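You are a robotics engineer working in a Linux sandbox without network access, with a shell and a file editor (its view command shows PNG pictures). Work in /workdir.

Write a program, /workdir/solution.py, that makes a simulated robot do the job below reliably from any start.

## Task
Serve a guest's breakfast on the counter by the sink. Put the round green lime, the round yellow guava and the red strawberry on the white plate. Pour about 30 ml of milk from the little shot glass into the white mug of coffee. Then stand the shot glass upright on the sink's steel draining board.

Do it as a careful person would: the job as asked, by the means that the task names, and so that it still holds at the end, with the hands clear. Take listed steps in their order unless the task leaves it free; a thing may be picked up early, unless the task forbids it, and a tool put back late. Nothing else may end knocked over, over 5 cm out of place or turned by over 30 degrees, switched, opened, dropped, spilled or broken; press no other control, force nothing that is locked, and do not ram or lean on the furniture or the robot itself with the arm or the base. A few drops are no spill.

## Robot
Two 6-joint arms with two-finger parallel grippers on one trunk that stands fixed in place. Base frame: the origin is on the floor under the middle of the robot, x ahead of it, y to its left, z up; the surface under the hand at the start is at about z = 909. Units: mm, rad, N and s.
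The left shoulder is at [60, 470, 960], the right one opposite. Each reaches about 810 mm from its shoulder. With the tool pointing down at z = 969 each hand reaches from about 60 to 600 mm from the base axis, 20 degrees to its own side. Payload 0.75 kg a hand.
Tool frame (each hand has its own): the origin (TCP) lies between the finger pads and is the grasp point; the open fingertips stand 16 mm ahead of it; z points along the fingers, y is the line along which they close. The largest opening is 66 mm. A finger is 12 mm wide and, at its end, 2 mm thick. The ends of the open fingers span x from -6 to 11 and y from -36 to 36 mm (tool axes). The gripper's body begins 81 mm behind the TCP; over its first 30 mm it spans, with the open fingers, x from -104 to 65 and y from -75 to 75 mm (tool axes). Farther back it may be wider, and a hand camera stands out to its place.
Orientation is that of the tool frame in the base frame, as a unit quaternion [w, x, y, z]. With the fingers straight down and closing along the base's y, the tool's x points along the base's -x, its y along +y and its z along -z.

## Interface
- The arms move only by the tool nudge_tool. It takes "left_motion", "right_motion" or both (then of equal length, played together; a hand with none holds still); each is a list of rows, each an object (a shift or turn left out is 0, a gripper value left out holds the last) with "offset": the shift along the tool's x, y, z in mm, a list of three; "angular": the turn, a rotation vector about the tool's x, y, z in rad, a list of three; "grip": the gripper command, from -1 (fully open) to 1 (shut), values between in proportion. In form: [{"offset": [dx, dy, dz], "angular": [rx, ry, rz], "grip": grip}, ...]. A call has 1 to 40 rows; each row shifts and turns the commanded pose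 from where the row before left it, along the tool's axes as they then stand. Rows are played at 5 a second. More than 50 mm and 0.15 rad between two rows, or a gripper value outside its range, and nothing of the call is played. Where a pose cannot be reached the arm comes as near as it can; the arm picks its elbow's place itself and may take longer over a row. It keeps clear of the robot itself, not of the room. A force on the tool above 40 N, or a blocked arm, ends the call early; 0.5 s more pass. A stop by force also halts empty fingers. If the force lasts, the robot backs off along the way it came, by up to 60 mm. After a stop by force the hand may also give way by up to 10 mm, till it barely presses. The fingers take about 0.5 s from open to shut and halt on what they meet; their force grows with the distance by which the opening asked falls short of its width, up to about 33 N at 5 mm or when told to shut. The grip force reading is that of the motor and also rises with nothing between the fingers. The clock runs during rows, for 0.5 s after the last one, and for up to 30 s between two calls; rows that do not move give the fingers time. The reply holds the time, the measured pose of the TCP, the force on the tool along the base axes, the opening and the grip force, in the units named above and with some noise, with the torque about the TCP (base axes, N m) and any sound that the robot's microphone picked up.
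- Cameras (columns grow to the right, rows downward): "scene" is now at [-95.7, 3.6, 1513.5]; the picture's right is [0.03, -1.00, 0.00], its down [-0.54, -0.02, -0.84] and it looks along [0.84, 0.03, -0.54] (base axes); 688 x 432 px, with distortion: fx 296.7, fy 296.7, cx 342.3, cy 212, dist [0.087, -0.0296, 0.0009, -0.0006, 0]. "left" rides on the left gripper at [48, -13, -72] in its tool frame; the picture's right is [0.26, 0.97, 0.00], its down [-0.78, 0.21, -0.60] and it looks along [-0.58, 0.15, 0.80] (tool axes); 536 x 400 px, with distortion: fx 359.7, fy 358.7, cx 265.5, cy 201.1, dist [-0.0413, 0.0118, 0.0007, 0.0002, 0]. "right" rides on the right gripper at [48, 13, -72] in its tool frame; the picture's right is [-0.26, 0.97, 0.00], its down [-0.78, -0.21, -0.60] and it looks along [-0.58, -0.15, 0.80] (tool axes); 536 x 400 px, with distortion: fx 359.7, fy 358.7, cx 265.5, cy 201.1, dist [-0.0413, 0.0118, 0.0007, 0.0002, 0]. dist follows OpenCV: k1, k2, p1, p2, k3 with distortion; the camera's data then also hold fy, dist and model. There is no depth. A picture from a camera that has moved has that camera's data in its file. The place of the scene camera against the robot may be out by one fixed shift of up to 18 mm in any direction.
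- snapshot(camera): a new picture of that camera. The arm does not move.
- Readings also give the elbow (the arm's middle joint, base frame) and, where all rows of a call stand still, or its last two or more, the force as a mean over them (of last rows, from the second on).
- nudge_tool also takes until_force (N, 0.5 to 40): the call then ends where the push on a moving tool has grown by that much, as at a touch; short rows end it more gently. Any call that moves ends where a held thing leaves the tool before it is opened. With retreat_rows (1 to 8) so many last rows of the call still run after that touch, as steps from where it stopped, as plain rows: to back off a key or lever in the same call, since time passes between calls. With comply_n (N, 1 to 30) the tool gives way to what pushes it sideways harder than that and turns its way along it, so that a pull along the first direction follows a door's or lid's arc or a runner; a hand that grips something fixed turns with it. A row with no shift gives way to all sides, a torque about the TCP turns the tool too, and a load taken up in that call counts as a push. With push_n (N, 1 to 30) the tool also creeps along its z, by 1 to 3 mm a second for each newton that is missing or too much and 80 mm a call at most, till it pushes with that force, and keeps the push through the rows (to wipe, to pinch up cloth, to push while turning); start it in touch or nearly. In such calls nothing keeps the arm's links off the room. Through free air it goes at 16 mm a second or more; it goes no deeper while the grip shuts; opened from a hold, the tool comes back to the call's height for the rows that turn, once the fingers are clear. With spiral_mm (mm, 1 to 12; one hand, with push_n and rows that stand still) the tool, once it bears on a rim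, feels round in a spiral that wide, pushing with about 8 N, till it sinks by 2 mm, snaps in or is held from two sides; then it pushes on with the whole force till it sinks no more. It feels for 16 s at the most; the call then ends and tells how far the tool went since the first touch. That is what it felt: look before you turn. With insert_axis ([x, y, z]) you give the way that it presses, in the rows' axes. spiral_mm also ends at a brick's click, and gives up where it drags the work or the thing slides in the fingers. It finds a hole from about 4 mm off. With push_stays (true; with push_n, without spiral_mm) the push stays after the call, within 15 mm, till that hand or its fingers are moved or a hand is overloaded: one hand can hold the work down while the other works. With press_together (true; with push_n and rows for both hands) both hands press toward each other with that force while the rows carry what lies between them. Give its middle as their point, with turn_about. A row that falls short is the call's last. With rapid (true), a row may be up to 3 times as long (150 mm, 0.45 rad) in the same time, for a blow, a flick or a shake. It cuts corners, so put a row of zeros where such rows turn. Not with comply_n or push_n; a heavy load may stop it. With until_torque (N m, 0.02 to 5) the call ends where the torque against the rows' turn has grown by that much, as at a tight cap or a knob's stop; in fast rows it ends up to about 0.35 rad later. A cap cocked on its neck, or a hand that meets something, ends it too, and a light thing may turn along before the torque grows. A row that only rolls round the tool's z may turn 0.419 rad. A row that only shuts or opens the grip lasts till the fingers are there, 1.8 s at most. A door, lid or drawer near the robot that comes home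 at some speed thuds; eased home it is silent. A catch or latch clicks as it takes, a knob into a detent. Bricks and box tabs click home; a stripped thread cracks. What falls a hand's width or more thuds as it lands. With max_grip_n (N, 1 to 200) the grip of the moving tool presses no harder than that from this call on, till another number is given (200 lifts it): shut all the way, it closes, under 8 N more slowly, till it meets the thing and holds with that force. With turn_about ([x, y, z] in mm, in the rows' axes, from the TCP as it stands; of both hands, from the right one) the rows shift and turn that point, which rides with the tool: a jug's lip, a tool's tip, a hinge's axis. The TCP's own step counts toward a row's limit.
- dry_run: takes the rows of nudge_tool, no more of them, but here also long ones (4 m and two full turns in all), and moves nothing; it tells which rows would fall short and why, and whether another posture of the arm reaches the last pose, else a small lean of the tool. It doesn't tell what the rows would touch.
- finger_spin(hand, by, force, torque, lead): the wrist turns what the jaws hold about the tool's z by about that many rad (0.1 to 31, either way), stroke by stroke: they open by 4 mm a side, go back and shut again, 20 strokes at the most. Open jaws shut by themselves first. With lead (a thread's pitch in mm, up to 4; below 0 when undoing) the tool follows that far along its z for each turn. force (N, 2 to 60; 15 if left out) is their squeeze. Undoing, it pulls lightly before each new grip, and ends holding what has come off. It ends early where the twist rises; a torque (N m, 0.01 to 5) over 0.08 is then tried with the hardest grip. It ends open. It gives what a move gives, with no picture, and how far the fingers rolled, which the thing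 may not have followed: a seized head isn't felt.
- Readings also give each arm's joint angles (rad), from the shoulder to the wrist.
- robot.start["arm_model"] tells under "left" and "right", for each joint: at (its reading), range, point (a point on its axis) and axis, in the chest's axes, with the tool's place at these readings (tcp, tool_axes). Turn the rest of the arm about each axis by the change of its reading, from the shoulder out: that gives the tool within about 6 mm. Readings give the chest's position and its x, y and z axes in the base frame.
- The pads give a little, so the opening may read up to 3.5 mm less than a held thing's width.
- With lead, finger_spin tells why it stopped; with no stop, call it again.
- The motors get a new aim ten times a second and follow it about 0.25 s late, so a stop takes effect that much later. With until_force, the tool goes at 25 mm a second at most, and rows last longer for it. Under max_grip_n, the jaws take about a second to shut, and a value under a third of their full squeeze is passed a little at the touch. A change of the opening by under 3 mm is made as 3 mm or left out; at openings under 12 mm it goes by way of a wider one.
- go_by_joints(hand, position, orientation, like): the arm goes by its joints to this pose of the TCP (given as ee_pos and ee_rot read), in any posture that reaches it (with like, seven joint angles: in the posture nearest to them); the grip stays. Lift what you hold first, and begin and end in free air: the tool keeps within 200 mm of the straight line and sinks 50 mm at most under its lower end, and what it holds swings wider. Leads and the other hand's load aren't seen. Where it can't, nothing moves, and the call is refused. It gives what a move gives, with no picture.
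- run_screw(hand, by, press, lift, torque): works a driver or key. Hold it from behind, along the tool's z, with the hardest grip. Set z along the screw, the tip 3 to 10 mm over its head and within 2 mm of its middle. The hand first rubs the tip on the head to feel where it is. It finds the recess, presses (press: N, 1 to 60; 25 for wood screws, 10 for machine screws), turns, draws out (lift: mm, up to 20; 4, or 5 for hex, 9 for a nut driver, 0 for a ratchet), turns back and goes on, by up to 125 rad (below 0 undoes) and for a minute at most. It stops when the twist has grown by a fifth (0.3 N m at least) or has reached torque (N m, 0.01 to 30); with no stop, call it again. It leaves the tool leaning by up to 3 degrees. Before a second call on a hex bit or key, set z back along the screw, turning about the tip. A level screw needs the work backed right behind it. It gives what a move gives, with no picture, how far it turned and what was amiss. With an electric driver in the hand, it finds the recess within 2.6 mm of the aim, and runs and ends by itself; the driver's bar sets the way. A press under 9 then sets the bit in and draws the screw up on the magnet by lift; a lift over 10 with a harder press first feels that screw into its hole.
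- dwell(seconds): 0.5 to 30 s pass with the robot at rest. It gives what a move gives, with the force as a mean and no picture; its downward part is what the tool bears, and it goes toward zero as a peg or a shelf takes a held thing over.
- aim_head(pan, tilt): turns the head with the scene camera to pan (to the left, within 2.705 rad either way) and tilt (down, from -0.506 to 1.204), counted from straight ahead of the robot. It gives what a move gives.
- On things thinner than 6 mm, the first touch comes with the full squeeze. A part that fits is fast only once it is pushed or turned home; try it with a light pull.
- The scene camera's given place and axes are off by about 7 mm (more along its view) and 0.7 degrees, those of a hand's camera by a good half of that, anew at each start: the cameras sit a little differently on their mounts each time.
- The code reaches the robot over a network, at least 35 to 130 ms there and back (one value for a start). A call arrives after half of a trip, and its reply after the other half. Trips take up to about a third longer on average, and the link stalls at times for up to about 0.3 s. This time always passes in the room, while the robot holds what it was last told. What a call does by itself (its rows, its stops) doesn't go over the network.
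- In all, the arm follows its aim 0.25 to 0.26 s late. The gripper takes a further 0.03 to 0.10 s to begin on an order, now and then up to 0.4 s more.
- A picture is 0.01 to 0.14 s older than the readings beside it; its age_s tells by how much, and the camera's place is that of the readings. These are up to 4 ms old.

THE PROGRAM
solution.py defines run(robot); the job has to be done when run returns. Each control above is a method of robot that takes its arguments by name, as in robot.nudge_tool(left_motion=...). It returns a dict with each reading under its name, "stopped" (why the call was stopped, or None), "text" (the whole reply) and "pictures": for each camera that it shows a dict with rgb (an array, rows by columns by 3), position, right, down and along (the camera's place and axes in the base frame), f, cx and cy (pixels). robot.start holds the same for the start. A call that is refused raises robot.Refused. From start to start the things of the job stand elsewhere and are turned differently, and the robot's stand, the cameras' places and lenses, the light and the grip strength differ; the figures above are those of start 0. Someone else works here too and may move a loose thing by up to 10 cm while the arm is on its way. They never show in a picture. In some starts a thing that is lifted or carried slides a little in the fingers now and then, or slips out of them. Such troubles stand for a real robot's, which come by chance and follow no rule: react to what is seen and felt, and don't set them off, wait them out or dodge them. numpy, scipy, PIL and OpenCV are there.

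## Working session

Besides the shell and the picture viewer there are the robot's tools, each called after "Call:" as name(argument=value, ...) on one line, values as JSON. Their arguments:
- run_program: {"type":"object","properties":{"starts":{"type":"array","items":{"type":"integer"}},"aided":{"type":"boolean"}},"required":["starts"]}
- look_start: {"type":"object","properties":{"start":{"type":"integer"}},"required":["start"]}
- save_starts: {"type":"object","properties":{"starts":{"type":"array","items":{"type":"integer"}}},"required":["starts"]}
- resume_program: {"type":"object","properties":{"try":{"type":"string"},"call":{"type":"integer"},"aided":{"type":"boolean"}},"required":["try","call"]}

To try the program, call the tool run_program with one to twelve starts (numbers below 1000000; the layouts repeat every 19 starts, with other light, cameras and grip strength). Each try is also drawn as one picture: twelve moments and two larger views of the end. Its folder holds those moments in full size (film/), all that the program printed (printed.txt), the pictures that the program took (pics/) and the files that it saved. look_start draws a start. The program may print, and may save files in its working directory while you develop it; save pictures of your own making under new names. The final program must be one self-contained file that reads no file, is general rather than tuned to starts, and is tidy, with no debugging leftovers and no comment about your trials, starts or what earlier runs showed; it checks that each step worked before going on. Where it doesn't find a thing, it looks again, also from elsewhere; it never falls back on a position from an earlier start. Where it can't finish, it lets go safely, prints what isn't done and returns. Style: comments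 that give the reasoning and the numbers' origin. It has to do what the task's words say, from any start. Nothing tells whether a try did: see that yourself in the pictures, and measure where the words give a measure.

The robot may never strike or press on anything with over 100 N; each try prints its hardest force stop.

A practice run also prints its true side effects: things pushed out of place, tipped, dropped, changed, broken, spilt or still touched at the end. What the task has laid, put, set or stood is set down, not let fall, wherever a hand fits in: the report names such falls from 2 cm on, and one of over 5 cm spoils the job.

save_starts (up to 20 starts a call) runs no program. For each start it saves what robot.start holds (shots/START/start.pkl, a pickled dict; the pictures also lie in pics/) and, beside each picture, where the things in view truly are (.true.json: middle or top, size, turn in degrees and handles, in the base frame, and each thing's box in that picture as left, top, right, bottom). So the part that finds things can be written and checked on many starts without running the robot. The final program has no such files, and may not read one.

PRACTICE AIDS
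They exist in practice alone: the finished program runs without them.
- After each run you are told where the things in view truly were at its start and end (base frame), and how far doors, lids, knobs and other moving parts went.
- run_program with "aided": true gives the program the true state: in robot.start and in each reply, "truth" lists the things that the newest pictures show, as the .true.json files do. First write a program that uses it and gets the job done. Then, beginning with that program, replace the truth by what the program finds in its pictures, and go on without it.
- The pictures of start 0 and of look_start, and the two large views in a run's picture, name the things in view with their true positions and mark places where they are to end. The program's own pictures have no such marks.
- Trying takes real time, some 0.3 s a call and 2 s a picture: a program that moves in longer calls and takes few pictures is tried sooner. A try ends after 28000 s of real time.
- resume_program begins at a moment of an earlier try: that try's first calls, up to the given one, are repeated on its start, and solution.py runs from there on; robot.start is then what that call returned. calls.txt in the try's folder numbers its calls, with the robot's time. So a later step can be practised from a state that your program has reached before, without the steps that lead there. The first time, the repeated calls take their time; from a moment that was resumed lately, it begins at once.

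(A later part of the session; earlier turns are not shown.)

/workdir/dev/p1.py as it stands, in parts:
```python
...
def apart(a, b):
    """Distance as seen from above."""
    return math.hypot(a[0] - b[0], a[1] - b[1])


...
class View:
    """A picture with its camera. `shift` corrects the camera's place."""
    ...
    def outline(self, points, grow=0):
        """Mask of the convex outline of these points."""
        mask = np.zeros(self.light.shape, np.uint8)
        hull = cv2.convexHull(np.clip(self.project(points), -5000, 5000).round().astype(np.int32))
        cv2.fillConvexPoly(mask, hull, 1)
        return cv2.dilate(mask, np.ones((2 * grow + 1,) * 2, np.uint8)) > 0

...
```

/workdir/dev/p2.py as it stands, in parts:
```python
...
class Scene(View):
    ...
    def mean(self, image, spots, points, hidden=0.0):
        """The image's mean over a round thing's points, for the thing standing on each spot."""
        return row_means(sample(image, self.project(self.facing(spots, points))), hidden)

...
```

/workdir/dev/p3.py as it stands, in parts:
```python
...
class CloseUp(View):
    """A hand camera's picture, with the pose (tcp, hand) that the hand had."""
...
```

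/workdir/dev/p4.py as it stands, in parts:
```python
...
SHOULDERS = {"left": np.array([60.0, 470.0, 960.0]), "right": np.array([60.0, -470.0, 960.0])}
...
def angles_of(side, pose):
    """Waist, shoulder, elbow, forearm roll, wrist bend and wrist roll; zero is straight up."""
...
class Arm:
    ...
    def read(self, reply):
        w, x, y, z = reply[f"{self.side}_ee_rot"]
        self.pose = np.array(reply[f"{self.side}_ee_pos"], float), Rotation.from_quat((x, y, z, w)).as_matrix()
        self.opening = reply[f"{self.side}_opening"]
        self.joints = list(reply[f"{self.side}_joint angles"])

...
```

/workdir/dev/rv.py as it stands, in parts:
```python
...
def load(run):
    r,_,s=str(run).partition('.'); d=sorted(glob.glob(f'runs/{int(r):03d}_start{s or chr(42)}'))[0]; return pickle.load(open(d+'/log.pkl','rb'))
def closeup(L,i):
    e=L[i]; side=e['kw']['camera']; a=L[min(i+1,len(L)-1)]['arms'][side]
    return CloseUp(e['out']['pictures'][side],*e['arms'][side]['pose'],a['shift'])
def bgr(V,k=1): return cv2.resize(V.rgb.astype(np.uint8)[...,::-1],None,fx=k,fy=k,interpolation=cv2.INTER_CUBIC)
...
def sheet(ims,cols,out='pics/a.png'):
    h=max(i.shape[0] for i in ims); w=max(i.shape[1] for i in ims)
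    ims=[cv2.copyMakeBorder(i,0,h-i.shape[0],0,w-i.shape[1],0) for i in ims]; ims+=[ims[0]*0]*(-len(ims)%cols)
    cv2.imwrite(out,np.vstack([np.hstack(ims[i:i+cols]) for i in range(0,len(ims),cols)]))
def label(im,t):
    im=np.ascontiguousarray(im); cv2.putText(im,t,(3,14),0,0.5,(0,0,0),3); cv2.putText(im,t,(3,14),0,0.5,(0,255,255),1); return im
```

```bash
cd /workdir && cat runs/006_start1/notes.txt; cat runs/006_start1/printed.txt; for s in 2 4; do echo; cat runs/007_start$s/notes.txt; done
```

```text
  5 survey mug [14.0, 9.0] plate [13.0, 10.0] glass [9.0, 8.0] board [10.0, 9.0] lime [14.0, 7.0] guava [15.0, 8.0] straw [16.0, 8.0]
  7 see lime err [6.0, -4.1] way 87.5 size 41.3
  9 see lime err [3.5, -3.0] way -100.7 size 40.6
 14 see lime err [2.0, -1.3] way -147.1 size 41.5
 15 grip right (0.0, 6) 38.0 tcp [311.9, -291.3, 947.3] off [0.9, 0.8, 0.8] cam [-6.5, -3.3, 2.4] 0.61
 19 scene plate [2.5, 2.5]
 22 grip right (49.8,) 49.6 tcp [338.7, -113.3, 953.6] off [0.2, -0.4, -3.2] cam [-6.5, -3.3, 2.4] 0.61
 24 grip right (66.0,) 65.5 tcp [339.0, -112.3, 1006.6] off [0.5, 0.6, -5.2] cam [-6.5, -3.3, 2.4] 0.61
 27 survey mug [1.0, 1.0] plate [1.0, 2.0] glass [-5.0, -0.0] board [-2.0, 0.0] lime [2.0, -1.0] guava [2.0, -0.0] straw [4.0, -1.0]
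 29 see guava err [1.0, -5.0] way -179.9 size 46.6
 31 see guava err [0.1, -2.5] way -177.5 size 46.5
 33 see guava err [-0.9, -0.5] way 177.6 size 47.3
 34 grip right (0.0, 6) 40.9 tcp [397.5, -365.2, 944.9] off [-0.6, -0.8, -4.1] cam [-5.4, -2.6, 1.9] 0.65
 38 scene plate [-0.5, 2.5]
 41 grip right (53.2,) 52.9 tcp [371.9, -164.2, 952.0] off [-0.3, -0.1, -2.4] cam [-5.4, -2.6, 1.9] 0.65
 43 grip right (66.0,) 65.9 tcp [371.4, -164.8, 1003.1] off [-0.8, -0.7, -6.3] cam [-5.4, -2.6, 1.9] 0.65
 46 survey mug [-0.0, 1.0] plate [-1.0, 1.0] glass [-5.0, -0.0] board [-3.0, 1.0] lime [1.0, -3.0] guava [-4.0, 1.0] straw [3.0, -1.0]
 48 see strawberry err [0.2, -6.8] way 56.6 size 32.9
 50 see strawberry err [-0.8, -3.2] way -169.1 size 30.8
 52 see strawberry err [-0.5, -1.6] way -162.6 size 32.3
 53 grip right (0.0, 4) 28.3 tcp [291.7, -518.0, 940.5] off [-0.6, 0.0, -3.5] cam [-5.4, -2.6, 1.9] 0.65
 57 scene plate [-1.9, 5.5]
 60 grip right (39.3,) 39.3 tcp [308.9, -166.6, 950.8] off [-1.9, 1.2, 0.6] cam [-5.4, -2.6, 1.9] 0.65
 62 grip right (66.0,) 65.9 tcp [287.3, -183.6, 994.9] off [-2.4, -0.9, -3.9] cam [-5.4, -2.6, 1.9] 0.65
 65 survey mug [-1.0, 1.0] plate [-2.0, 1.0] glass [-6.0, -1.0] board [-6.0, 1.0] lime [-1.0, -3.0] guava [-3.0, 1.0] straw [-1.0, -2.0]
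 67 survey mug [-3.0, 1.0] plate [-2.0, 1.0] glass [-6.0, -0.0] board [-5.0, 0.0] lime [-1.0, -3.0] guava [-3.0, 1.0] straw [-1.0, -2.0]
 69 glass err [1.0, 2.8] 7.2 tool [-18.4, 5.0, 119.8] axis [-1.7, 2.3] fit 0.69
 71 glass err [4.1, 0.5] 4.8 tool [3.8, -0.2, 70.7] axis [-3.1, 5.2] fit 0.70
 74 glass err [1.9, 0.2] 3.4 tool [34.1, -1.5, 25.2] axis [-2.5, 4.2] fit 0.69
 78 glass err [2.2, 0.1] 3.6 tool [29.2, 0.0, 28.0] axis [-2.7, 4.1] fit 0.70
 78 level 70.0 ml 48.5
 79 grip left (0.0, 20) 32.3 tcp [409.2, 146.7, 967.4] off [-1.0, 0.9, -0.7] cam [0.0, -0.3, -1.3] 0.69
 80 glass err [3.2, 0.5] 3.4 tool [28.8, -1.0, 27.8] axis [-1.2, 4.2] fit 0.67
 80 level 69.8 ml 48.2
 85 scene mug [-1.4, 0.7]
 86 glass err [-1.0, -0.3] 2.9 tool [30.9, -1.3, 26.2] axis [0.3, 3.0] fit 0.72
 86 level 16.2 ml 3.1
 90 tip -55.0 1 5.0 tilt 63.9 mug err [-1.2, 0.4]
 91 glass err [-0.8, 0.3] 2.7 tool [31.8, -1.3, 25.5] axis [0.9, 2.1] fit 0.72
 91 level 16.2 ml 3.1
 93 glass err [2.9, 1.9] 4.5 tool [29.1, -0.2, 26.7] axis [-4.9, 5.0] fit 0.69
 93 level 51.2 ml 31.1
 99 grip left (39.5,) 39.7 tcp [407.7, 285.8, 964.0] off [-0.8, 1.5, -3.9] cam [0.0, -0.3, -1.3] 0.69
100 grip left (66.0,) 65.5 tcp [407.9, 286.1, 963.6] off [-0.6, 1.8, -4.3] cam [0.0, -0.3, -1.3] 0.69
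102 glass err [-0.7, 3.8] 7.2 tool [-8.2, 1.8, 93.5] axis [-3.9, 5.1] fit 0.70
105 survey mug [-0.0, 1.0] plate [-0.0, 1.0] glass [137.0, -88.0] board [-3.0, -1.0] lime [1.0, -4.0] guava [-2.0, 1.0] straw [-0.0, -2.0]

  5 survey mug [-13.0, -2.0] plate [-12.0, -4.0] glass [-9.0, -1.0] board [-14.0, -5.0] lime [-11.0, -9.0] guava [-8.0, -10.0] straw [-10.0, -9.0]
  7 glass err [-1.7, -15.3] -3.2 tool [-19.8, -3.0, 135.9] axis [-4.2, -2.1] fit 0.60
  9 glass err [-4.5, -10.5] -0.3 tool [14.5, -1.3, 66.3] axis [-3.9, -2.7] fit 0.64
 12 glass err [-4.8, -9.0] -0.5 tool [33.5, 0.9, 29.4] axis [-5.6, -1.7] fit 0.64
 12 level 69.8 ml 48.2
 13 grip left (0.0, 20) 32.1 tcp [320.1, 71.8, 968.6] off [0.7, -1.8, 0.5] cam [-3.4, -1.0, -0.1] 0.62
 14 glass err [-5.1, -8.3] -0.5 tool [35.2, 2.0, 28.6] axis [-3.5, 0.3] fit 0.67
 14 level 70.2 ml 48.7
 17 glass err [-4.0, -3.0] 5.8 tool [34.8, 0.9, 22.0] axis [-2.4, -1.2] fit 0.66
 17 level 65.5 ml 44.2
 21 tip -29.9 -1 5.0 tilt 88.0 mug err [-63.6, 252.1]
 22 glass err [-3.9, -3.6] 6.1 tool [34.0, 0.1, 23.3] axis [-3.8, -0.6] fit 0.62
 22 level 74.2 ml 52.6
 26 tip -29.9 -1 5.0 tilt 88.0 mug err [-63.6, 252.1]
 27 glass err [-3.3, -3.9] 6.0 tool [34.3, 0.1, 23.0] axis [-2.4, -1.8] fit 0.62
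 27 level 74.8 ml 53.1
 29 glass err [-2.9, -2.7] 6.1 tool [34.7, 0.5, 22.2] axis [-1.9, -2.1] fit 0.64
 29 level 74.2 ml 52.6

  5 survey mug [7.0, -10.0] plate [3.0, -7.0] glass [11.0, -6.0] board [6.0, -5.0] lime [6.0, -11.0] guava [5.0, -11.0] straw [2.0, -11.0]
  7 glass err [-10.2, -14.0] 9.6 tool [-13.1, -21.2, 110.0] axis [-3.7, -0.3] fit 0.51
  9 glass err [-9.3, -16.0] 8.8 tool [1.9, -1.2, 66.4] axis [-5.7, 1.0] fit 0.58
 14 glass err [-8.3, -15.0] 6.0 tool [30.8, 3.1, 24.0] axis [-4.0, -1.8] fit 0.59
 20 glass err [-8.1, -13.9] 6.4 tool [27.4, -1.2, 27.6] axis [-3.9, 2.2] fit 0.57
 20 level 69.5 ml 48.0
 21 grip left (0.0, 20) 32.5 tcp [383.7, 61.1, 969.6] off [-1.1, -0.6, 1.5] cam [-0.2, -0.4, -4.2] 0.73
 22 glass err [-8.6, -14.4] 6.7 tool [28.0, 1.4, 27.0] axis [-4.1, 1.7] fit 0.61
 22 level 69.8 ml 48.2
 25 glass err [-4.0, -7.2] 7.8 tool [27.9, 2.1, 24.9] axis [-5.9, 1.0] fit 0.69
 25 level 69.0 ml 47.5
 29 tip -33.0 -1 5.0 tilt 72.0 mug err [0.4, 237.7]
 30 glass err [-3.7, -5.8] 7.9 tool [27.8, 1.4, 24.8] axis [-2.9, 0.4] fit 0.65
 30 level 37.5 ml 19.5
 32 glass err [-2.8, -6.2] 7.4 tool [27.7, 1.6, 24.9] axis [-3.3, 0.4] fit 0.65
 32 level 38.0 ml 19.9
```

View /workdir/runs/006_start1/film.png

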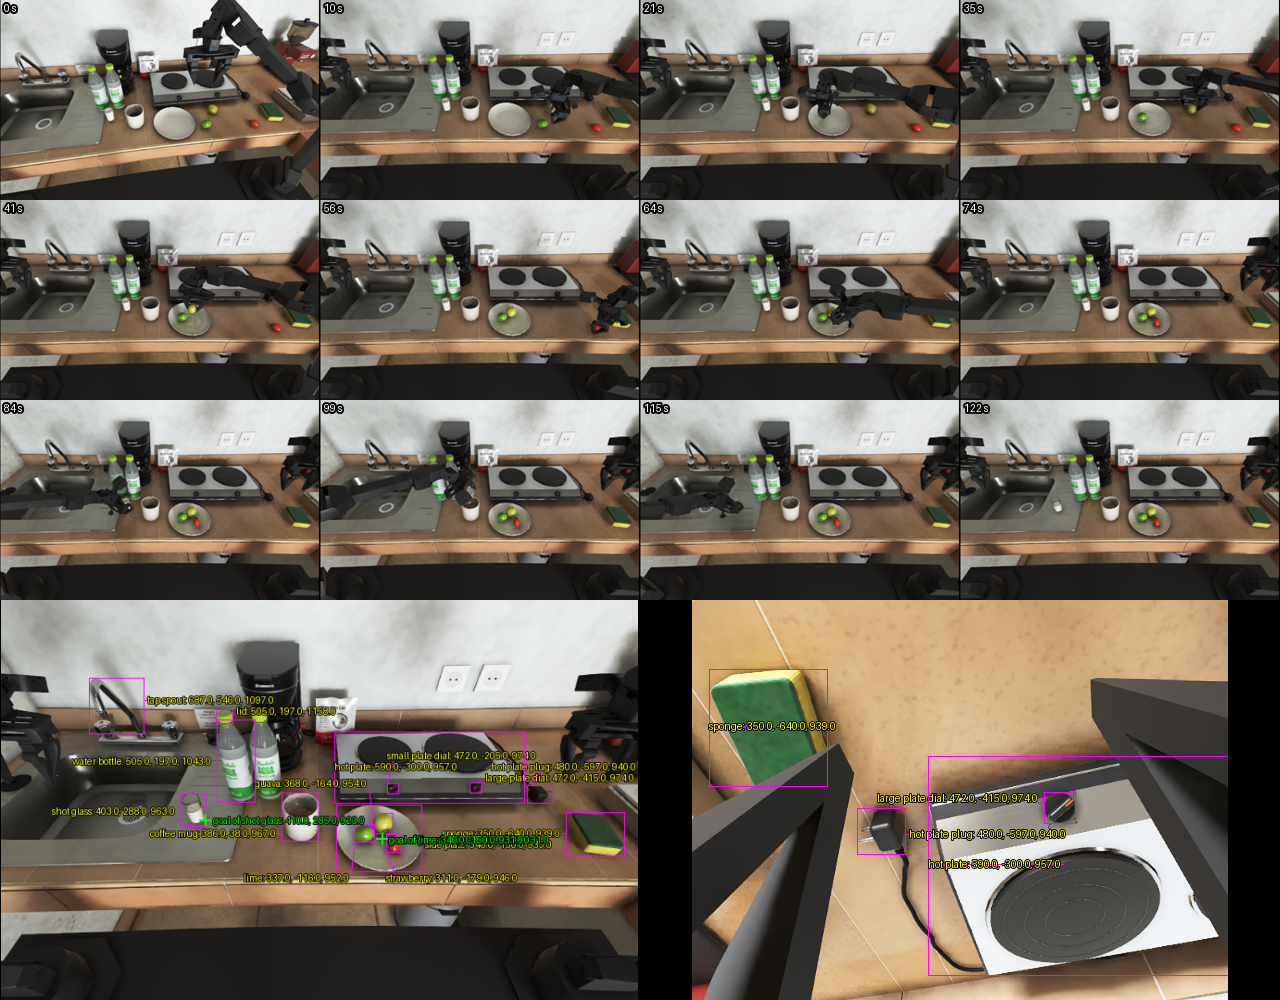

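```bash
cd /workdir && for s in 3 9; do cat runs/007_start$s/notes.txt; cat runs/007_start$s/printed.txt; echo; done; cat > dev/vz.py <<'E'
exec(open('dev/rv.py').read())
ims=[]
for a in sys.argv[2:]:
    run,call=a.split('/'); L,F=load(run); V=closeup(L,int(call)-1) if L[int(call)-1]['name']=='snapshot' else closeup(L,int(call))
    im=bgr(V,2)[::-1,::-1][:,330:780]
    ims.append(label(im,a))
sheet(ims,int(sys.argv[1]))
E
python3 dev/vz.py 4 6.1/80 7.2/14 7.4/22 7.3/14 6.1/93 7.4/32 7.2/29 7.9/14
```

```text
  5 survey mug [14.0, 16.0] plate [12.0, 14.0] glass [20.0, 19.0] board [17.0, 19.0] lime [11.0, 14.0] guava [11.0, 13.0] straw [10.0, 14.0]
  7 glass err [-4.3, 5.0] -1.6 tool [-6.9, -25.8, 118.6] axis [-2.1, -1.5] fit 0.60
  9 glass err [-2.3, 1.2] 2.1 tool [6.5, -0.5, 73.0] axis [-4.2, -1.5] fit 0.62
 12 glass err [2.1, -3.5] -1.6 tool [31.7, -0.6, 35.2] axis [-3.5, -2.5] fit 0.67
 15 glass err [1.9, -3.0] -1.7 tool [35.5, 0.4, 30.4] axis [-3.2, -2.3] fit 0.66
 15 level 69.8 ml 48.2
 16 grip left (0.0, 20) 32.2 tcp [292.4, 173.1, 969.1] off [1.4, -1.6, 1.0] cam [-1.9, 0.7, -3.7] 0.72
 17 glass err [1.8, -2.4] -1.9 tool [37.2, 1.7, 29.2] axis [-2.0, -1.0] fit 0.67
 17 level 70.2 ml 48.7
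 20 glass err [3.2, 0.5] -2.5 tool [37.4, 1.8, 29.1] axis [-2.3, -1.7] fit 0.61
 20 level 71.0 ml 49.4
 24 tip -24.1 -1 5.0 tilt 60.0 mug err [-73.2, 261.5]
 25 glass err [3.3, -0.1] -2.3 tool [37.8, 1.6, 29.3] axis [-0.4, -2.4] fit 0.63
 25 level 48.8 ml 29.0
 27 glass err [4.1, 0.1] -2.3 tool [37.8, 1.9, 28.9] axis [-0.2, -2.3] fit 0.63
 27 level 48.8 ml 29.0

  5 survey mug [20.0, 0.0] plate [17.0, 3.0] glass [15.0, -0.0] board [18.0, 7.0] lime [19.0, 1.0] guava [17.0, 2.0] straw [16.0, 3.0]
  7 glass err [-2.9, 2.6] 5.6 tool [-5.5, -11.0, 105.2] axis [-0.7, 0.6] fit 0.69
  9 glass err [-2.2, 2.2] 5.1 tool [5.2, 0.6, 68.7] axis [-2.5, 1.5] fit 0.66
 13 glass err [2.2, -2.6] 1.0 tool [30.2, -0.8, 32.4] axis [-1.4, 0.1] fit 0.68
 17 glass err [2.1, -2.4] 1.2 tool [32.6, 0.0, 28.1] axis [-1.5, 0.1] fit 0.67
 17 level 69.8 ml 48.2
 18 grip left (0.0, 20) 31.7 tcp [393.1, 153.5, 967.4] off [0.3, -1.4, -0.7] cam [3.7, -3.3, -8.0] 0.66
 19 glass err [3.0, -2.0] 1.5 tool [32.8, 1.5, 27.9] axis [-0.9, 0.1] fit 0.66
 19 level 69.5 ml 48.0
 22 glass err [-1.1, -0.8] 3.9 tool [33.7, 0.3, 23.5] axis [-1.1, -0.0] fit 0.70
 22 level 67.8 ml 46.3
 26 tip -26.9 -1 5.0 tilt 78.0 mug err [-41.7, 249.7]
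 27 glass err [0.1, -1.1] 2.1 tool [30.9, 0.8, 28.4] axis [-5.2, 0.9] fit 0.65
 27 level 26.8 ml 10.9
 29 glass err [0.7, -1.2] 1.7 tool [30.8, 0.8, 28.2] axis [-5.5, 0.9] fit 0.66
 29 level 27.0 ml 11.1
Traceback (most recent call last):
  File "/workdir/dev/vz.py", line 4, in <module>
    run,call=a.split('/'); L,F=load(run); V=closeup(L,int(call)-1) if L[int(call)-1]['name']=='snapshot' else closeup(L,int(call))
                                                                                                              ~~~~~~~^^^^^^^^^^^^^
  File "<string>", line 8, in closeup
KeyError: 'camera'
```

```bash
cd /workdir && cat > dev/vz.py <<'E'
exec(open('dev/rv.py').read())
ims=[]
for a in sys.argv[2:]:
    run,call=a.split('/'); L,F=load(run); i=min(int(call)-1,len(L)-1)
    while L[i]['name']!='snapshot' or L[i]['kw']['camera']=='scene': i-=1
    V=closeup(L,i)
    im=bgr(V,2)[::-1,::-1][:,330:780]
    ims.append(label(im,a))
sheet(ims,int(sys.argv[1]))
E
python3 dev/vz.py 4 6.1/80 7.2/14 7.4/22 7.9/19 6.1/93 7.4/32 7.2/29 7.9/29
```

```text
(no output)
```

View /workdir/pics/a.png

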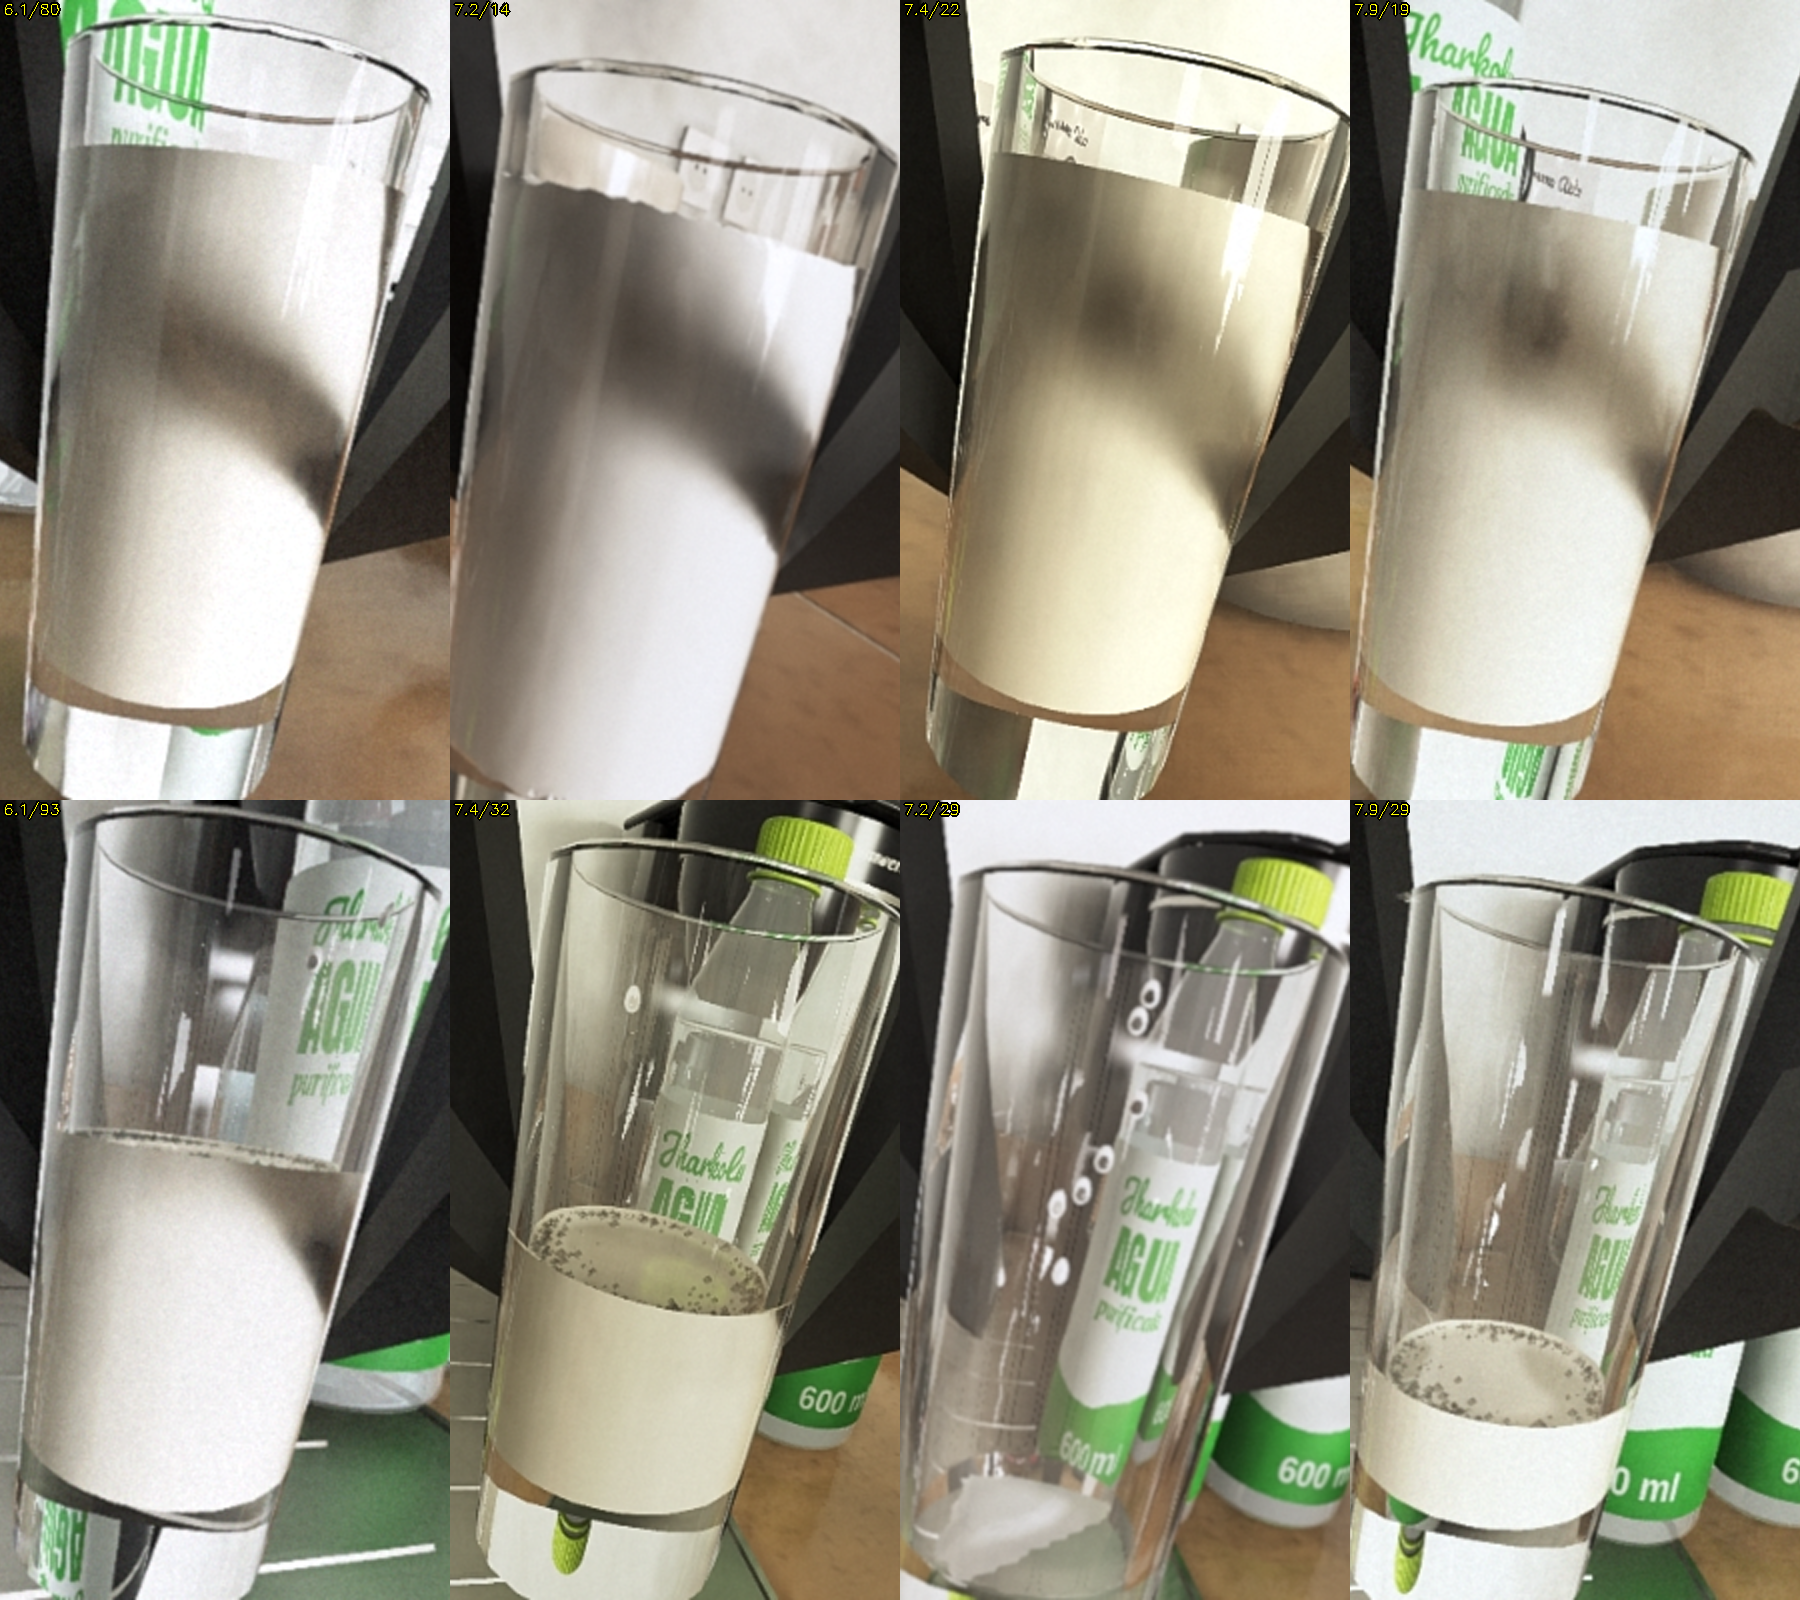

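```bash
cd /workdir && cat > dev/twb.py <<'E'
exec(open('dev/rv.py').read())
ims=[]
for s in range(19):
    d=pickle.load(open(f'shots/{s}/start.pkl','rb')); out=[]
    for side in ('left','right'):
        w,x,y,z=d[side+'_ee_rot']; hand=Rotation.from_quat((x,y,z,w)).as_matrix(); tcp=np.array(d[side+'_ee_pos'])
        V=CloseUp(d['pictures'][side],tcp,hand,np.zeros(3))
        m=np.zeros(V.light.shape,bool)
        for sg in (1,-1):
            pts=np.array([(8,33+3,5),(0,33+1,8),(0,33+1,-15),(10,33+4,-15)])*(1,sg,1)
            m|=V.outline(tcp+pts@hand.T)
        c=np.median(V.rgb[m],0); c=V.rgb[m].mean(0)
        tile=(V.red>0.1)&(V.red<0.5)&(V.yellow>0.1)&(V.yellow<0.7)&(V.light>-1)
        grey=(np.abs(V.red)<0.15)&(np.abs(V.yellow)<0.3)&(V.light>-1)
        out.append('%s fing %3d (%.2f %.2f) tile %.2f (%.2f %.2f) grey %.2f (%.2f %.2f)'%(side,c[1],np.log(c[0]/c[1]),np.log(c[1]/c[2]),tile.mean(),np.median(V.red[tile]),np.median(V.yellow[tile]),grey.mean(),np.median(V.red[grey]),np.median(V.yellow[grey])))
        if s<6:
            im=bgr(V); im[m]=im[m]//2+(0,0,100); ims.append(cv2.resize(im[::-1,::-1],None,fx=.5,fy=.5))
    print(s,*out)
sheet(ims,6)
E
python3 dev/twb.py 2>/dev/null; cat > dev/tset.py <<'E'
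exec(open('dev/rv.py').read())
L,F=load(sys.argv[1]); side=sys.argv[2]
for i in range(int(sys.argv[3]),int(sys.argv[4])):
    e=L[i]; a=e['arms'][side]; o=e['out']; p=np.array(o[side+'_ee_pos'])
    rows=e['kw'].get(side+'_motion',[])
    print(i,e['name'][:6],len(rows),'t%.1f'%o['t'],'goal',a['goal'][0].round(1),'ask',(a['asked'][0]-a['goal'][0]).round(1),'is',(p-a['goal'][0]).round(1),'F',np.round(o[side+'_ft_force']), 'op',o[side+'_opening'])
E
python3 dev/tset.py 6.1 right 28 44
```

```text
0 left fing  63 (0.04 0.05) tile 0.11 (0.14 0.25) grey 0.73 (0.03 0.08) right fing  57 (0.06 0.07) tile 0.31 (0.18 0.29) grey 0.44 (0.02 0.03)
1 left fing  56 (0.02 0.03) tile 0.05 (0.15 0.22) grey 0.70 (0.01 0.05) right fing  45 (0.05 0.09) tile 0.27 (0.22 0.35) grey 0.37 (0.01 0.04)
2 left fing  54 (0.06 0.07) tile 0.15 (0.15 0.27) grey 0.66 (0.04 0.09) right fing  52 (0.07 0.09) tile 0.35 (0.21 0.32) grey 0.42 (0.04 0.05)
3 left fing  39 (0.05 0.08) tile 0.08 (0.15 0.28) grey 0.62 (0.03 0.10) right fing  39 (0.11 0.13) tile 0.32 (0.27 0.38) grey 0.28 (0.03 0.07)
4 left fing  51 (0.05 0.17) tile 0.22 (0.17 0.38) grey 0.50 (0.03 0.17) right fing  43 (0.05 0.11) tile 0.34 (0.19 0.34) grey 0.36 (0.01 0.06)
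5 left fing  67 (0.05 0.06) tile 0.08 (0.16 0.24) grey 0.74 (0.03 0.08) right fing  45 (0.05 0.06) tile 0.34 (0.21 0.31) grey 0.30 (0.00 0.01)
6 left fing  47 (-0.06 0.02) tile 0.12 (0.12 0.26) grey 0.67 (-0.05 0.05) right fing  58 (0.06 0.07) tile 0.34 (0.20 0.29) grey 0.41 (0.03 0.05)
7 left fing  66 (0.04 0.08) tile 0.16 (0.18 0.30) grey 0.60 (0.03 0.11) right fing  55 (0.07 0.18) tile 0.53 (0.18 0.30) grey 0.26 (0.06 0.09)
8 left fing  45 (0.06 0.09) tile 0.29 (0.19 0.33) grey 0.43 (0.02 0.08) right fing  53 (0.06 0.06) tile 0.38 (0.18 0.27) grey 0.48 (0.03 0.05)
9 left fing  63 (0.04 0.09) tile 0.09 (0.13 0.29) grey 0.71 (0.01 0.10) right fing  64 (0.08 0.11) tile 0.36 (0.20 0.33) grey 0.40 (0.03 0.06)
10 left fing  62 (0.02 0.08) tile 0.20 (0.14 0.29) grey 0.66 (0.01 0.09) right fing  50 (0.10 0.14) tile 0.52 (0.15 0.30) grey 0.41 (0.10 0.21)
11 left fing  97 (-0.01 0.07) tile 0.14 (0.13 0.28) grey 0.71 (-0.00 0.09) right fing  58 (0.03 0.08) tile 0.27 (0.16 0.31) grey 0.54 (0.00 0.04)
12 left fing  49 (0.07 0.12) tile 0.17 (0.19 0.35) grey 0.56 (0.05 0.14) right fing  42 (0.11 0.16) tile 0.34 (0.25 0.38) grey 0.34 (0.05 0.10)
13 left fing  82 (0.09 0.11) tile 0.21 (0.20 0.36) grey 0.62 (0.02 0.09) right fing  98 (0.12 0.19) tile 0.43 (0.15 0.29) grey 0.55 (0.07 0.19)
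14 left fing  55 (0.08 0.05) tile 0.30 (0.18 0.27) grey 0.47 (0.03 0.04) right fing  55 (0.05 0.07) tile 0.31 (0.13 0.25) grey 0.65 (0.08 0.17)
15 left fing  60 (0.10 0.10) tile 0.23 (0.18 0.31) grey 0.58 (0.07 0.13) right fing  47 (0.14 0.14) tile 0.35 (0.25 0.35) grey 0.34 (0.04 0.07)
16 left fing  61 (0.05 0.07) tile 0.29 (0.17 0.31) grey 0.53 (0.00 0.07) right fing  65 (0.10 0.13) tile 0.50 (0.15 0.26) grey 0.49 (0.10 0.17)
17 left fing  94 (0.07 0.13) tile 0.28 (0.16 0.31) grey 0.55 (0.03 0.09) right fing  56 (0.11 0.12) tile 0.49 (0.15 0.28) grey 0.48 (0.09 0.19)
18 left fing  68 (0.02 0.05) tile 0.05 (0.17 0.25) grey 0.71 (0.01 0.08) right fing  45 (0.07 0.09) tile 0.33 (0.24 0.34) grey 0.28 (0.01 0.04)Traceback (most recent call last):
  File "/workdir/dev/tset.py", line 4, in <module>
    e=L[i]; a=e['arms'][side]; o=e['out']; p=np.array(o[side+'_ee_pos'])
                                                      ~^^^^^^^^^^^^^^^^
KeyError: 'right_ee_pos'
```

View /workdir/pics/a.png

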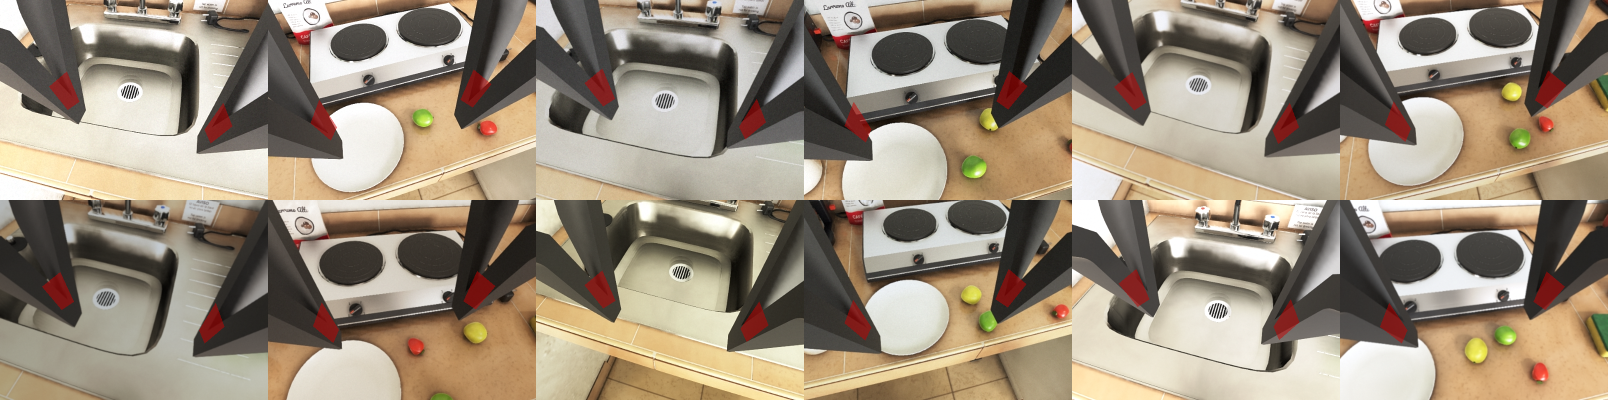

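```bash
cd /workdir && cat > dev/tset.py <<'E'
exec(open('dev/rv.py').read())
L,F=load(sys.argv[1]); side=sys.argv[2]
for i in range(int(sys.argv[3]),int(sys.argv[4])):
    e=L[i]; a=e['arms'][side]; o=e['out']
    if side+'_ee_pos' not in o: print(i,e['name'],list(o)); continue
    p=np.array(o[side+'_ee_pos']); w,x,y,z=o[side+'_ee_rot']; H=Rotation.from_quat((x,y,z,w)).as_matrix()
    rows=e['kw'].get(side+'_motion',[]); A=lambda P:np.degrees(angles_of(side,P))
    print(i,e['name'][:6],len(rows),'t%.1f'%o['t'],'ask',(a['asked'][0]-a['goal'][0]).round(1),'is',(p-a['goal'][0]).round(1),'F',np.round(o[side+'_ft_force']),'lead',(A(a['asked'])-A(a['goal']))[[1,2,4]].round(1),'err',(A((p,H))-A(a['goal']))[[1,2,4]].round(1),'q',A(a['goal'])[[1,2,4]].round(1))
E
python3 dev/tset.py 6.1 right 6 63 | grep -v snapshot; python3 dev/tset.py 6.1 right 6 8
```

```text
7 nudge_ 7 t10.0 ask [ 0.8 -0.1 -2.5] is [-0.   0.5 -2. ] F [1. 2. 7.] lead [ 0.1  0.4 -0.7] err [ 0.1  0.3 -0.4] q [ -0.  103.4  76.6]
9 nudge_ 6 t11.9 ask [-0.2  0.5 -2.5] is [-0.9 -0.  -2. ] F [3. 0. 6.] lead [ 0.1  0.4 -0.7] err [-0.1  0.6 -0.7] q [  6.  107.1  66.9]
10 nudge_ 1 t12.7 ask [ 0.8  0.6 -0.5] is [-1.5 -0.4 -2.7] F [-6. -6. -1.] lead [ 0.2 -0.2 -0. ] err [-0.1  0.7 -0.7] q [  6.  107.1  66.9]
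11 nudge_ 1 t13.4 ask [2.3 1.  2.2] is [-2.1 -1.  -1.9] F [-11.  -8.  -4.] lead [ 0.4 -0.9  0.7] err [0.2 0.2 0.3] q [  6.  107.1  66.9]
12 nudge_ 1 t14.2 ask [4.4 2.  4.2] is [0.4 0.6 0.3] F [-10.  -8.  -4.] lead [ 0.2 -1.1  0.3] err [ 0.3 -0.4  0.4] q [  6.  107.1  66.9]
14 nudge_ 1 t16.9 ask [4.4 2.  4.2] is [0.9 0.8 0.8] F [-7. -3. -0.] lead [ 0.2 -1.1  0.3] err [ 0.3 -0.5  0.4] q [  6.  107.1  66.9]
16 nudge_ 4 t18.4 ask [0.8 1.2 8.3] is [-0.4 -0.1 -5.8] F [  1.   0. -10.] lead [-1.2 -0.4  0. ] err [ 0.7  0.4 -0.3] q [  3.5 102.1  74.4]
17 nudge_ 7 t20.5 ask [0.4 1.8 1.3] is [-1.9 -3.  -7.2] F [-10. -14.  -5.] lead [ 0.1 -0.4 -0. ] err [-0.2  1.7 -1. ] q [30.5 66.8 82.7]
20 nudge_ 3 t21.9 ask [-0.3  0.9 -2.8] is [ 0.  -0.2 -2.8] F [4. 2. 9.] lead [ 0.1  0.4 -0.7] err [-0.1  0.6 -0.8] q [31.5 70.9 77.7]
21 nudge_ 1 t23.1 ask [-0.3  0.9 -2.8] is [ 0.2 -0.4 -3.2] F [2. 1. 1.] lead [ 0.1  0.4 -0.7] err [-0.   0.7 -0.8] q [31.5 70.9 77.7]
22 nudge_ 4 t24.5 ask [-0.8  0.2 15.7] is [ 0.8  0.3 -7.6] F [ 0. -0. -9.] lead [-1.7 -0.4 -0. ] err [ 1.  -0.1  0.1] q [30.  62.5 87.5]
23 nudge_ 1 t25.4 ask [-0.8  0.2 15.7] is [ 0.5  0.6 -5.2] F [ 9.  9. -1.] lead [-1.7 -0.4 -0. ] err [ 0.8 -0.1  0.1] q [30.  62.5 87.5]
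24 nudge_ 12 t28.4 ask [-2.5 -0.4  5.8] is [ 1.9  1.9 -3.7] F [ 2.  2. -8.] lead [-0.9 -0.4  0. ] err [ 0.5  0.3 -0.2] q [ -8.2  79.3 108.9]
25 aim_he 0 t29.4 ask [-2.5 -0.4  5.8] is [ 1.8  0.7 -2.3] F [  1.  -0. -10.] lead [-0.9 -0.4  0. ] err [ 0.5  0.1 -0.1] q [ -8.2  79.3 108.9]
27 nudge_ 4 t31.6 ask [ 0.8  0.9 -2.6] is [-1.  -1.6 -1.5] F [1. 0. 6.] lead [ 0.1  0.4 -0.7] err [-0.3  0.6 -0.4] q [-0.5 93.7 86.8]
29 nudge_ 3 t32.9 ask [ 0.8 -0.3 -2.6] is [-1.2  0.2 -1.3] F [2. 2. 7.] lead [ 0.1  0.4 -0.7] err [-0.2  0.4 -0.3] q [ 7.  95.4 77.6]
31 nudge_ 6 t34.8 ask [ 0.4 -0.5 -2.6] is [ 0.3 -0.4 -1.8] F [2. 0. 7.] lead [ 0.1  0.4 -0.7] err [ 0.1  0.2 -0.3] q [14. 97. 69.]
33 nudge_ 1 t37.3 ask [ 0.4 -0.5 -2.6] is [-0.6 -0.8 -4.1] F [-4. -2.  1.] lead [ 0.1  0.4 -0.7] err [ 0.2  0.6 -0.6] q [14. 97. 69.]
35 nudge_ 4 t38.8 ask [ 1.2 -0.3 10.4] is [-1.4 -0.7 -6.8] F [  1.   1. -11.] lead [-1.3 -0.4  0. ] err [ 0.5  0.7 -0.5] q [11.9 92.  76. ]
36 nudge_ 7 t40.8 ask [0.7 1.8 1.3] is [-0.5 -2.2 -4.2] F [-13. -13.  -6.] lead [ 0.1 -0.4  0. ] err [ 0.1  0.7 -0.3] q [27.5 71.9 80.7]
39 nudge_ 3 t42.3 ask [-0.2  0.9 -2.8] is [-0.4 -0.1 -2.2] F [ 3.  2. 10.] lead [ 0.1  0.4 -0.7] err [-0.   0.5 -0.5] q [28.6 75.7 75.7]
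40 nudge_ 1 t43.6 ask [-0.2  0.9 -2.8] is [-0.3 -0.1 -2.4] F [6. 5. 2.] lead [ 0.1  0.4 -0.7] err [-0.1  0.6 -0.7] q [28.6 75.7 75.7]
41 nudge_ 4 t45.0 ask [-0.6  0.5 14.8] is [-1.2 -0.8 -8. ] F [-0. -0. -9.] lead [-1.7 -0.4  0. ] err [ 0.4  0.9 -0.5] q [26.8 67.7 85.5]
42 nudge_ 1 t46.0 ask [-0.6  0.5 14.8] is [-0.8 -0.7 -6.3] F [-2. -0. -9.] lead [-1.7 -0.4  0. ] err [ 0.5  0.5 -0.2] q [26.8 67.7 85.5]
43 nudge_ 8 t48.1 ask [-2.5 -0.4  5.8] is [ 1.6 -0.7 -4.7] F [ 1.  0. -8.] lead [-0.9 -0.4 -0. ] err [ 0.4  0.6 -0.4] q [ -8.2  79.3 108.9]
44 aim_he 0 t49.2 ask [-2.5 -0.4  5.8] is [ 1.2 -2.9 -3.6] F [ 2.  2. -8.] lead [-0.9 -0.4 -0. ] err [ 0.4  0.4 -0.2] q [ -8.2  79.3 108.9]
46 nudge_ 3 t51.1 ask [ 0.  -0.3  0.1] is [ 3.8 -1.6 -1. ] F [10. -1.  7.] lead [-0.7  0.4 -0.7] err [ 1.  -0.5 -0.3] q [-22.7 112.3  90.3]
48 nudge_ 9 t53.6 ask [ 0.5 -0.6 -2.4] is [-0.2  0.4 -1.6] F [-2.  2.  4.] lead [ 0.1  0.4 -0.7] err [ 0.1  0.3 -0.3] q [-12.4 114.9  77.5]
50 nudge_ 6 t55.5 ask [ 0.3  0.4 -2.3] is [-0.8  0.  -1.8] F [ 0. -0.  8.] lead [ 0.1  0.4 -0.7] err [-0.1  0.4 -0.5] q [ -7.1 120.6  66.5]
52 nudge_ 1 t58.9 ask [ 0.3  0.4 -2.3] is [-0.6  0.  -3.5] F [-0.  1.  5.] lead [ 0.1  0.4 -0.7] err [ 0.1  0.6 -0.8] q [ -7.1 120.6  66.5]
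54 nudge_ 4 t60.3 ask [1.6 0.1 5.8] is [-2.2  0.4 -4.6] F [  1.  -3. -10.] lead [-0.9 -0.4 -0. ] err [ 0.3  0.7 -0.3] q [ -9.8 115.2  74.6]
55 nudge_ 12 t63.6 ask [1.5 4.1 2.9] is [-0.4  0.7 -4.2] F [ -7. -11.  -2.] lead [ 0.1 -0.4 -0.7] err [ 0.4  0.4 -0.8] q [  4.5 107.   42.7]
58 nudge_ 3 t65.0 ask [-1.   0.7 -2.2] is [-1.5  0.2  0.6] F [ 2.  2. 15.] lead [ 0.1  0.4 -0.7] err [-0.3  0.3 -0.2] q [  6.8 110.4  37.2]
59 nudge_ 1 t66.4 ask [-1.   0.7 -2.2] is [-1.9  1.2  0.6] F [1. 3. 2.] lead [ 0.1  0.4 -0.7] err [-0.3  0.3 -0.4] q [  6.8 110.4  37.2]
60 nudge_ 4 t67.8 ask [-0.1  1.  11.6] is [-1.6 -1.2 -4.9] F [  2.   1. -10.] lead [-1.4 -0.4  0. ] err [ 0.1  0.7 -0.4] q [ -1.4 108.9  46.9]
61 nudge_ 1 t68.7 ask [-0.1  1.  11.6] is [-2.4 -0.9 -3.9] F [ -1.   1. -10.] lead [-1.4 -0.4  0. ] err [ 0.   0.6 -0.2] q [ -1.4 108.9  46.9]
62 nudge_ 8 t70.9 ask [ 1.1 -0.4  1.6] is [ 0.6  0.7 -3.7] F [ -8.   1. -11.] lead [ 0.1 -0.4 -0. ] err [ 0.   0.7 -0.5] q [ -8.2  79.3 108.9]
6 snapshot ['stopped', 'taken', 'truth', 'pictures']
7 nudge_ 7 t10.0 ask [ 0.8 -0.1 -2.5] is [-0.   0.5 -2. ] F [1. 2. 7.] lead [ 0.1  0.4 -0.7] err [ 0.1  0.3 -0.4] q [ -0.  103.4  76.6]
```

```bash
cd /workdir && cat > dev/tlag.py <<'E'
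exec(open('dev/rv.py').read())
import collections
D=collections.defaultdict(list)
for run in sys.argv[1:]:
    L,F=load(run); s=int(run.split('.')[1]); d=pickle.load(open(f'shots/{s%19}/start.pkl','rb')); M={}
    for side in ('left','right'):
        w,x,y,z=d[side+'_ee_rot']; H=Rotation.from_quat((x,y,z,w)).as_matrix(); V=View(d['pictures'][side]); M[side]=((V.eye-d[side+'_ee_pos'])@H,H.T@V.axes)
    cre=[]
    for i,e in enumerate(L):
        o=e['out']
        if e['name']=='snapshot' and e['kw']['camera']!='scene':
            side=e['kw']['camera']; V=View(o['pictures'][side]); H=V.axes@M[side][1].T; p=V.eye-H@M[side][0]; a=e['arms'][side]
            cre.append((p-a['pose'][0]).round(1).tolist())
        for side in ('left','right'):
            if len(e['kw'].get(side+'_motion',[]))>1:
                a=e['arms'][side]; p=np.array(o[side+'_ee_pos']); w,x,y,z=o[side+'_ee_rot']; H=Rotation.from_quat((x,y,z,w)).as_matrix()
                nat=np.degrees(angles_of(side,(p,H))-angles_of(side,a['asked']))
                for j in range(6):
                    if abs(a['drag'][j])>.9: D[j,int(np.sign(a['drag'][j])),side].append((nat[j],apart(p,SHOULDERS[side])))
    print(run,'mount',M['left'][0].round(1),'creep',cre)
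for k in sorted(D):
    v=np.array(D[k]); print(k,len(v),'%.2f +- %.2f'%(np.median(v[:,0]),v[:,0].std()),'per mm %.4f'%np.median(v[:,0]/v[:,1]))
E
python3 dev/tlag.py 6.1 7.2 7.3 7.4 7.9
```

```text
6.1 mount [ 49.8 -11.8 -72.1] creep [[-0.8, 0.2, -0.4], [-0.7, -1.2, -0.3], [-0.9, -0.9, 0.0], [-0.9, -0.7, -0.0], [-0.2, 0.2, 0.7], [-0.3, 0.7, -0.5], [0.0, -0.0, -0.5], [-0.3, -0.2, -0.2], [-0.1, -0.0, -0.1], [0.2, 1.0, -0.3], [-0.3, -0.2, -1.2], [-0.8, -0.8, -0.3], [-0.7, -0.4, -0.1], [-0.9, -0.4, 0.0], [-0.2, 0.5, 0.5], [-1.5, -1.0, 0.5], [-1.2, -0.7, 1.0], [-1.5, -0.9, 1.2], [-1.7, -0.7, 0.9], [-1.6, -0.7, 0.9], [-1.8, -0.6, 1.3], [-1.9, -0.6, 1.2], [-1.4, -0.8, 1.2], [-1.3, -0.8, 1.1]]
7.2 mount [ 47.2 -13.1 -71.8] creep [[0.3, 0.9, -1.3], [0.7, 0.7, -0.8], [0.7, 1.0, -0.6], [0.6, 1.1, -0.8], [0.0, 1.0, -0.6], [0.1, 0.6, -0.8], [0.1, 0.7, -0.6], [0.2, 1.0, -0.7]]
7.3 mount [ 47.6 -13.7 -72.3] creep [[0.7, -0.7, -1.2], [0.7, -0.0, -0.9], [1.0, -0.2, -0.9], [1.1, -0.1, -0.9], [0.6, 0.0, -0.7], [0.3, 0.1, -0.7], [0.5, -0.2, -1.0], [0.5, 0.1, -0.7]]
7.4 mount [ 48.6 -10.9 -72. ] creep [[-1.8, -0.4, -0.3], [-1.5, -0.1, 0.2], [-2.1, 0.4, 0.1], [-1.5, 0.4, -0.0], [-1.8, 0.4, 0.4], [-1.5, 0.5, 0.4], [-1.1, 0.1, -0.0], [-1.4, 0.3, 0.3]]
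7.9 mount [ 46.8 -13.9 -72.1] creep [[1.0, 0.0, -1.4], [1.2, 0.6, -1.1], [1.3, 0.8, -1.1], [1.0, 0.8, -1.0], [1.2, 0.9, -0.8], [0.7, 1.0, -1.0], [0.8, 0.7, -0.8], [0.7, 0.6, -0.7]]
(0, -1, 'left') 11 0.24 +- 0.34 per mm 0.0005
(0, -1, 'right') 14 -0.02 +- 0.46 per mm -0.0001
(0, 1, 'left') 20 -0.09 +- 0.18 per mm -0.0002
(0, 1, 'right') 15 -0.10 +- 0.18 per mm -0.0003
(1, -1, 'left') 12 1.85 +- 0.42 per mm 0.0045
(1, -1, 'right') 14 1.34 +- 0.59 per mm 0.0049
(1, 1, 'left') 29 0.00 +- 0.19 per mm 0.0000
(1, 1, 'right') 15 -0.15 +- 0.19 per mm -0.0003
(2, -1, 'left') 27 0.96 +- 0.15 per mm 0.0022
(2, -1, 'right') 12 1.08 +- 0.40 per mm 0.0031
(2, 1, 'left') 10 -0.16 +- 0.26 per mm -0.0004
(2, 1, 'right') 17 -0.10 +- 0.24 per mm -0.0003
(3, -1, 'left') 20 0.00 +- 0.50 per mm -0.0000
(3, -1, 'right') 3 0.00 +- 0.09 per mm 0.0000
(3, 1, 'left') 13 -0.68 +- 0.83 per mm -0.0017
(3, 1, 'right') 1 -0.50 +- 0.00 per mm -0.0014
(4, -1, 'left') 22 0.46 +- 0.36 per mm 0.0012
(4, -1, 'right') 18 0.22 +- 0.21 per mm 0.0009
(4, 1, 'left') 15 -0.22 +- 0.24 per mm -0.0004
(4, 1, 'right') 11 -0.41 +- 0.26 per mm -0.0012
(5, -1, 'left') 13 0.43 +- 0.75 per mm 0.0010
(5, -1, 'right') 12 -0.09 +- 0.34 per mm -0.0003
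(5, 1, 'left') 24 0.01 +- 0.78 per mm 0.0000
(5, 1, 'right') 14 -0.13 +- 0.27 per mm -0.0004
```

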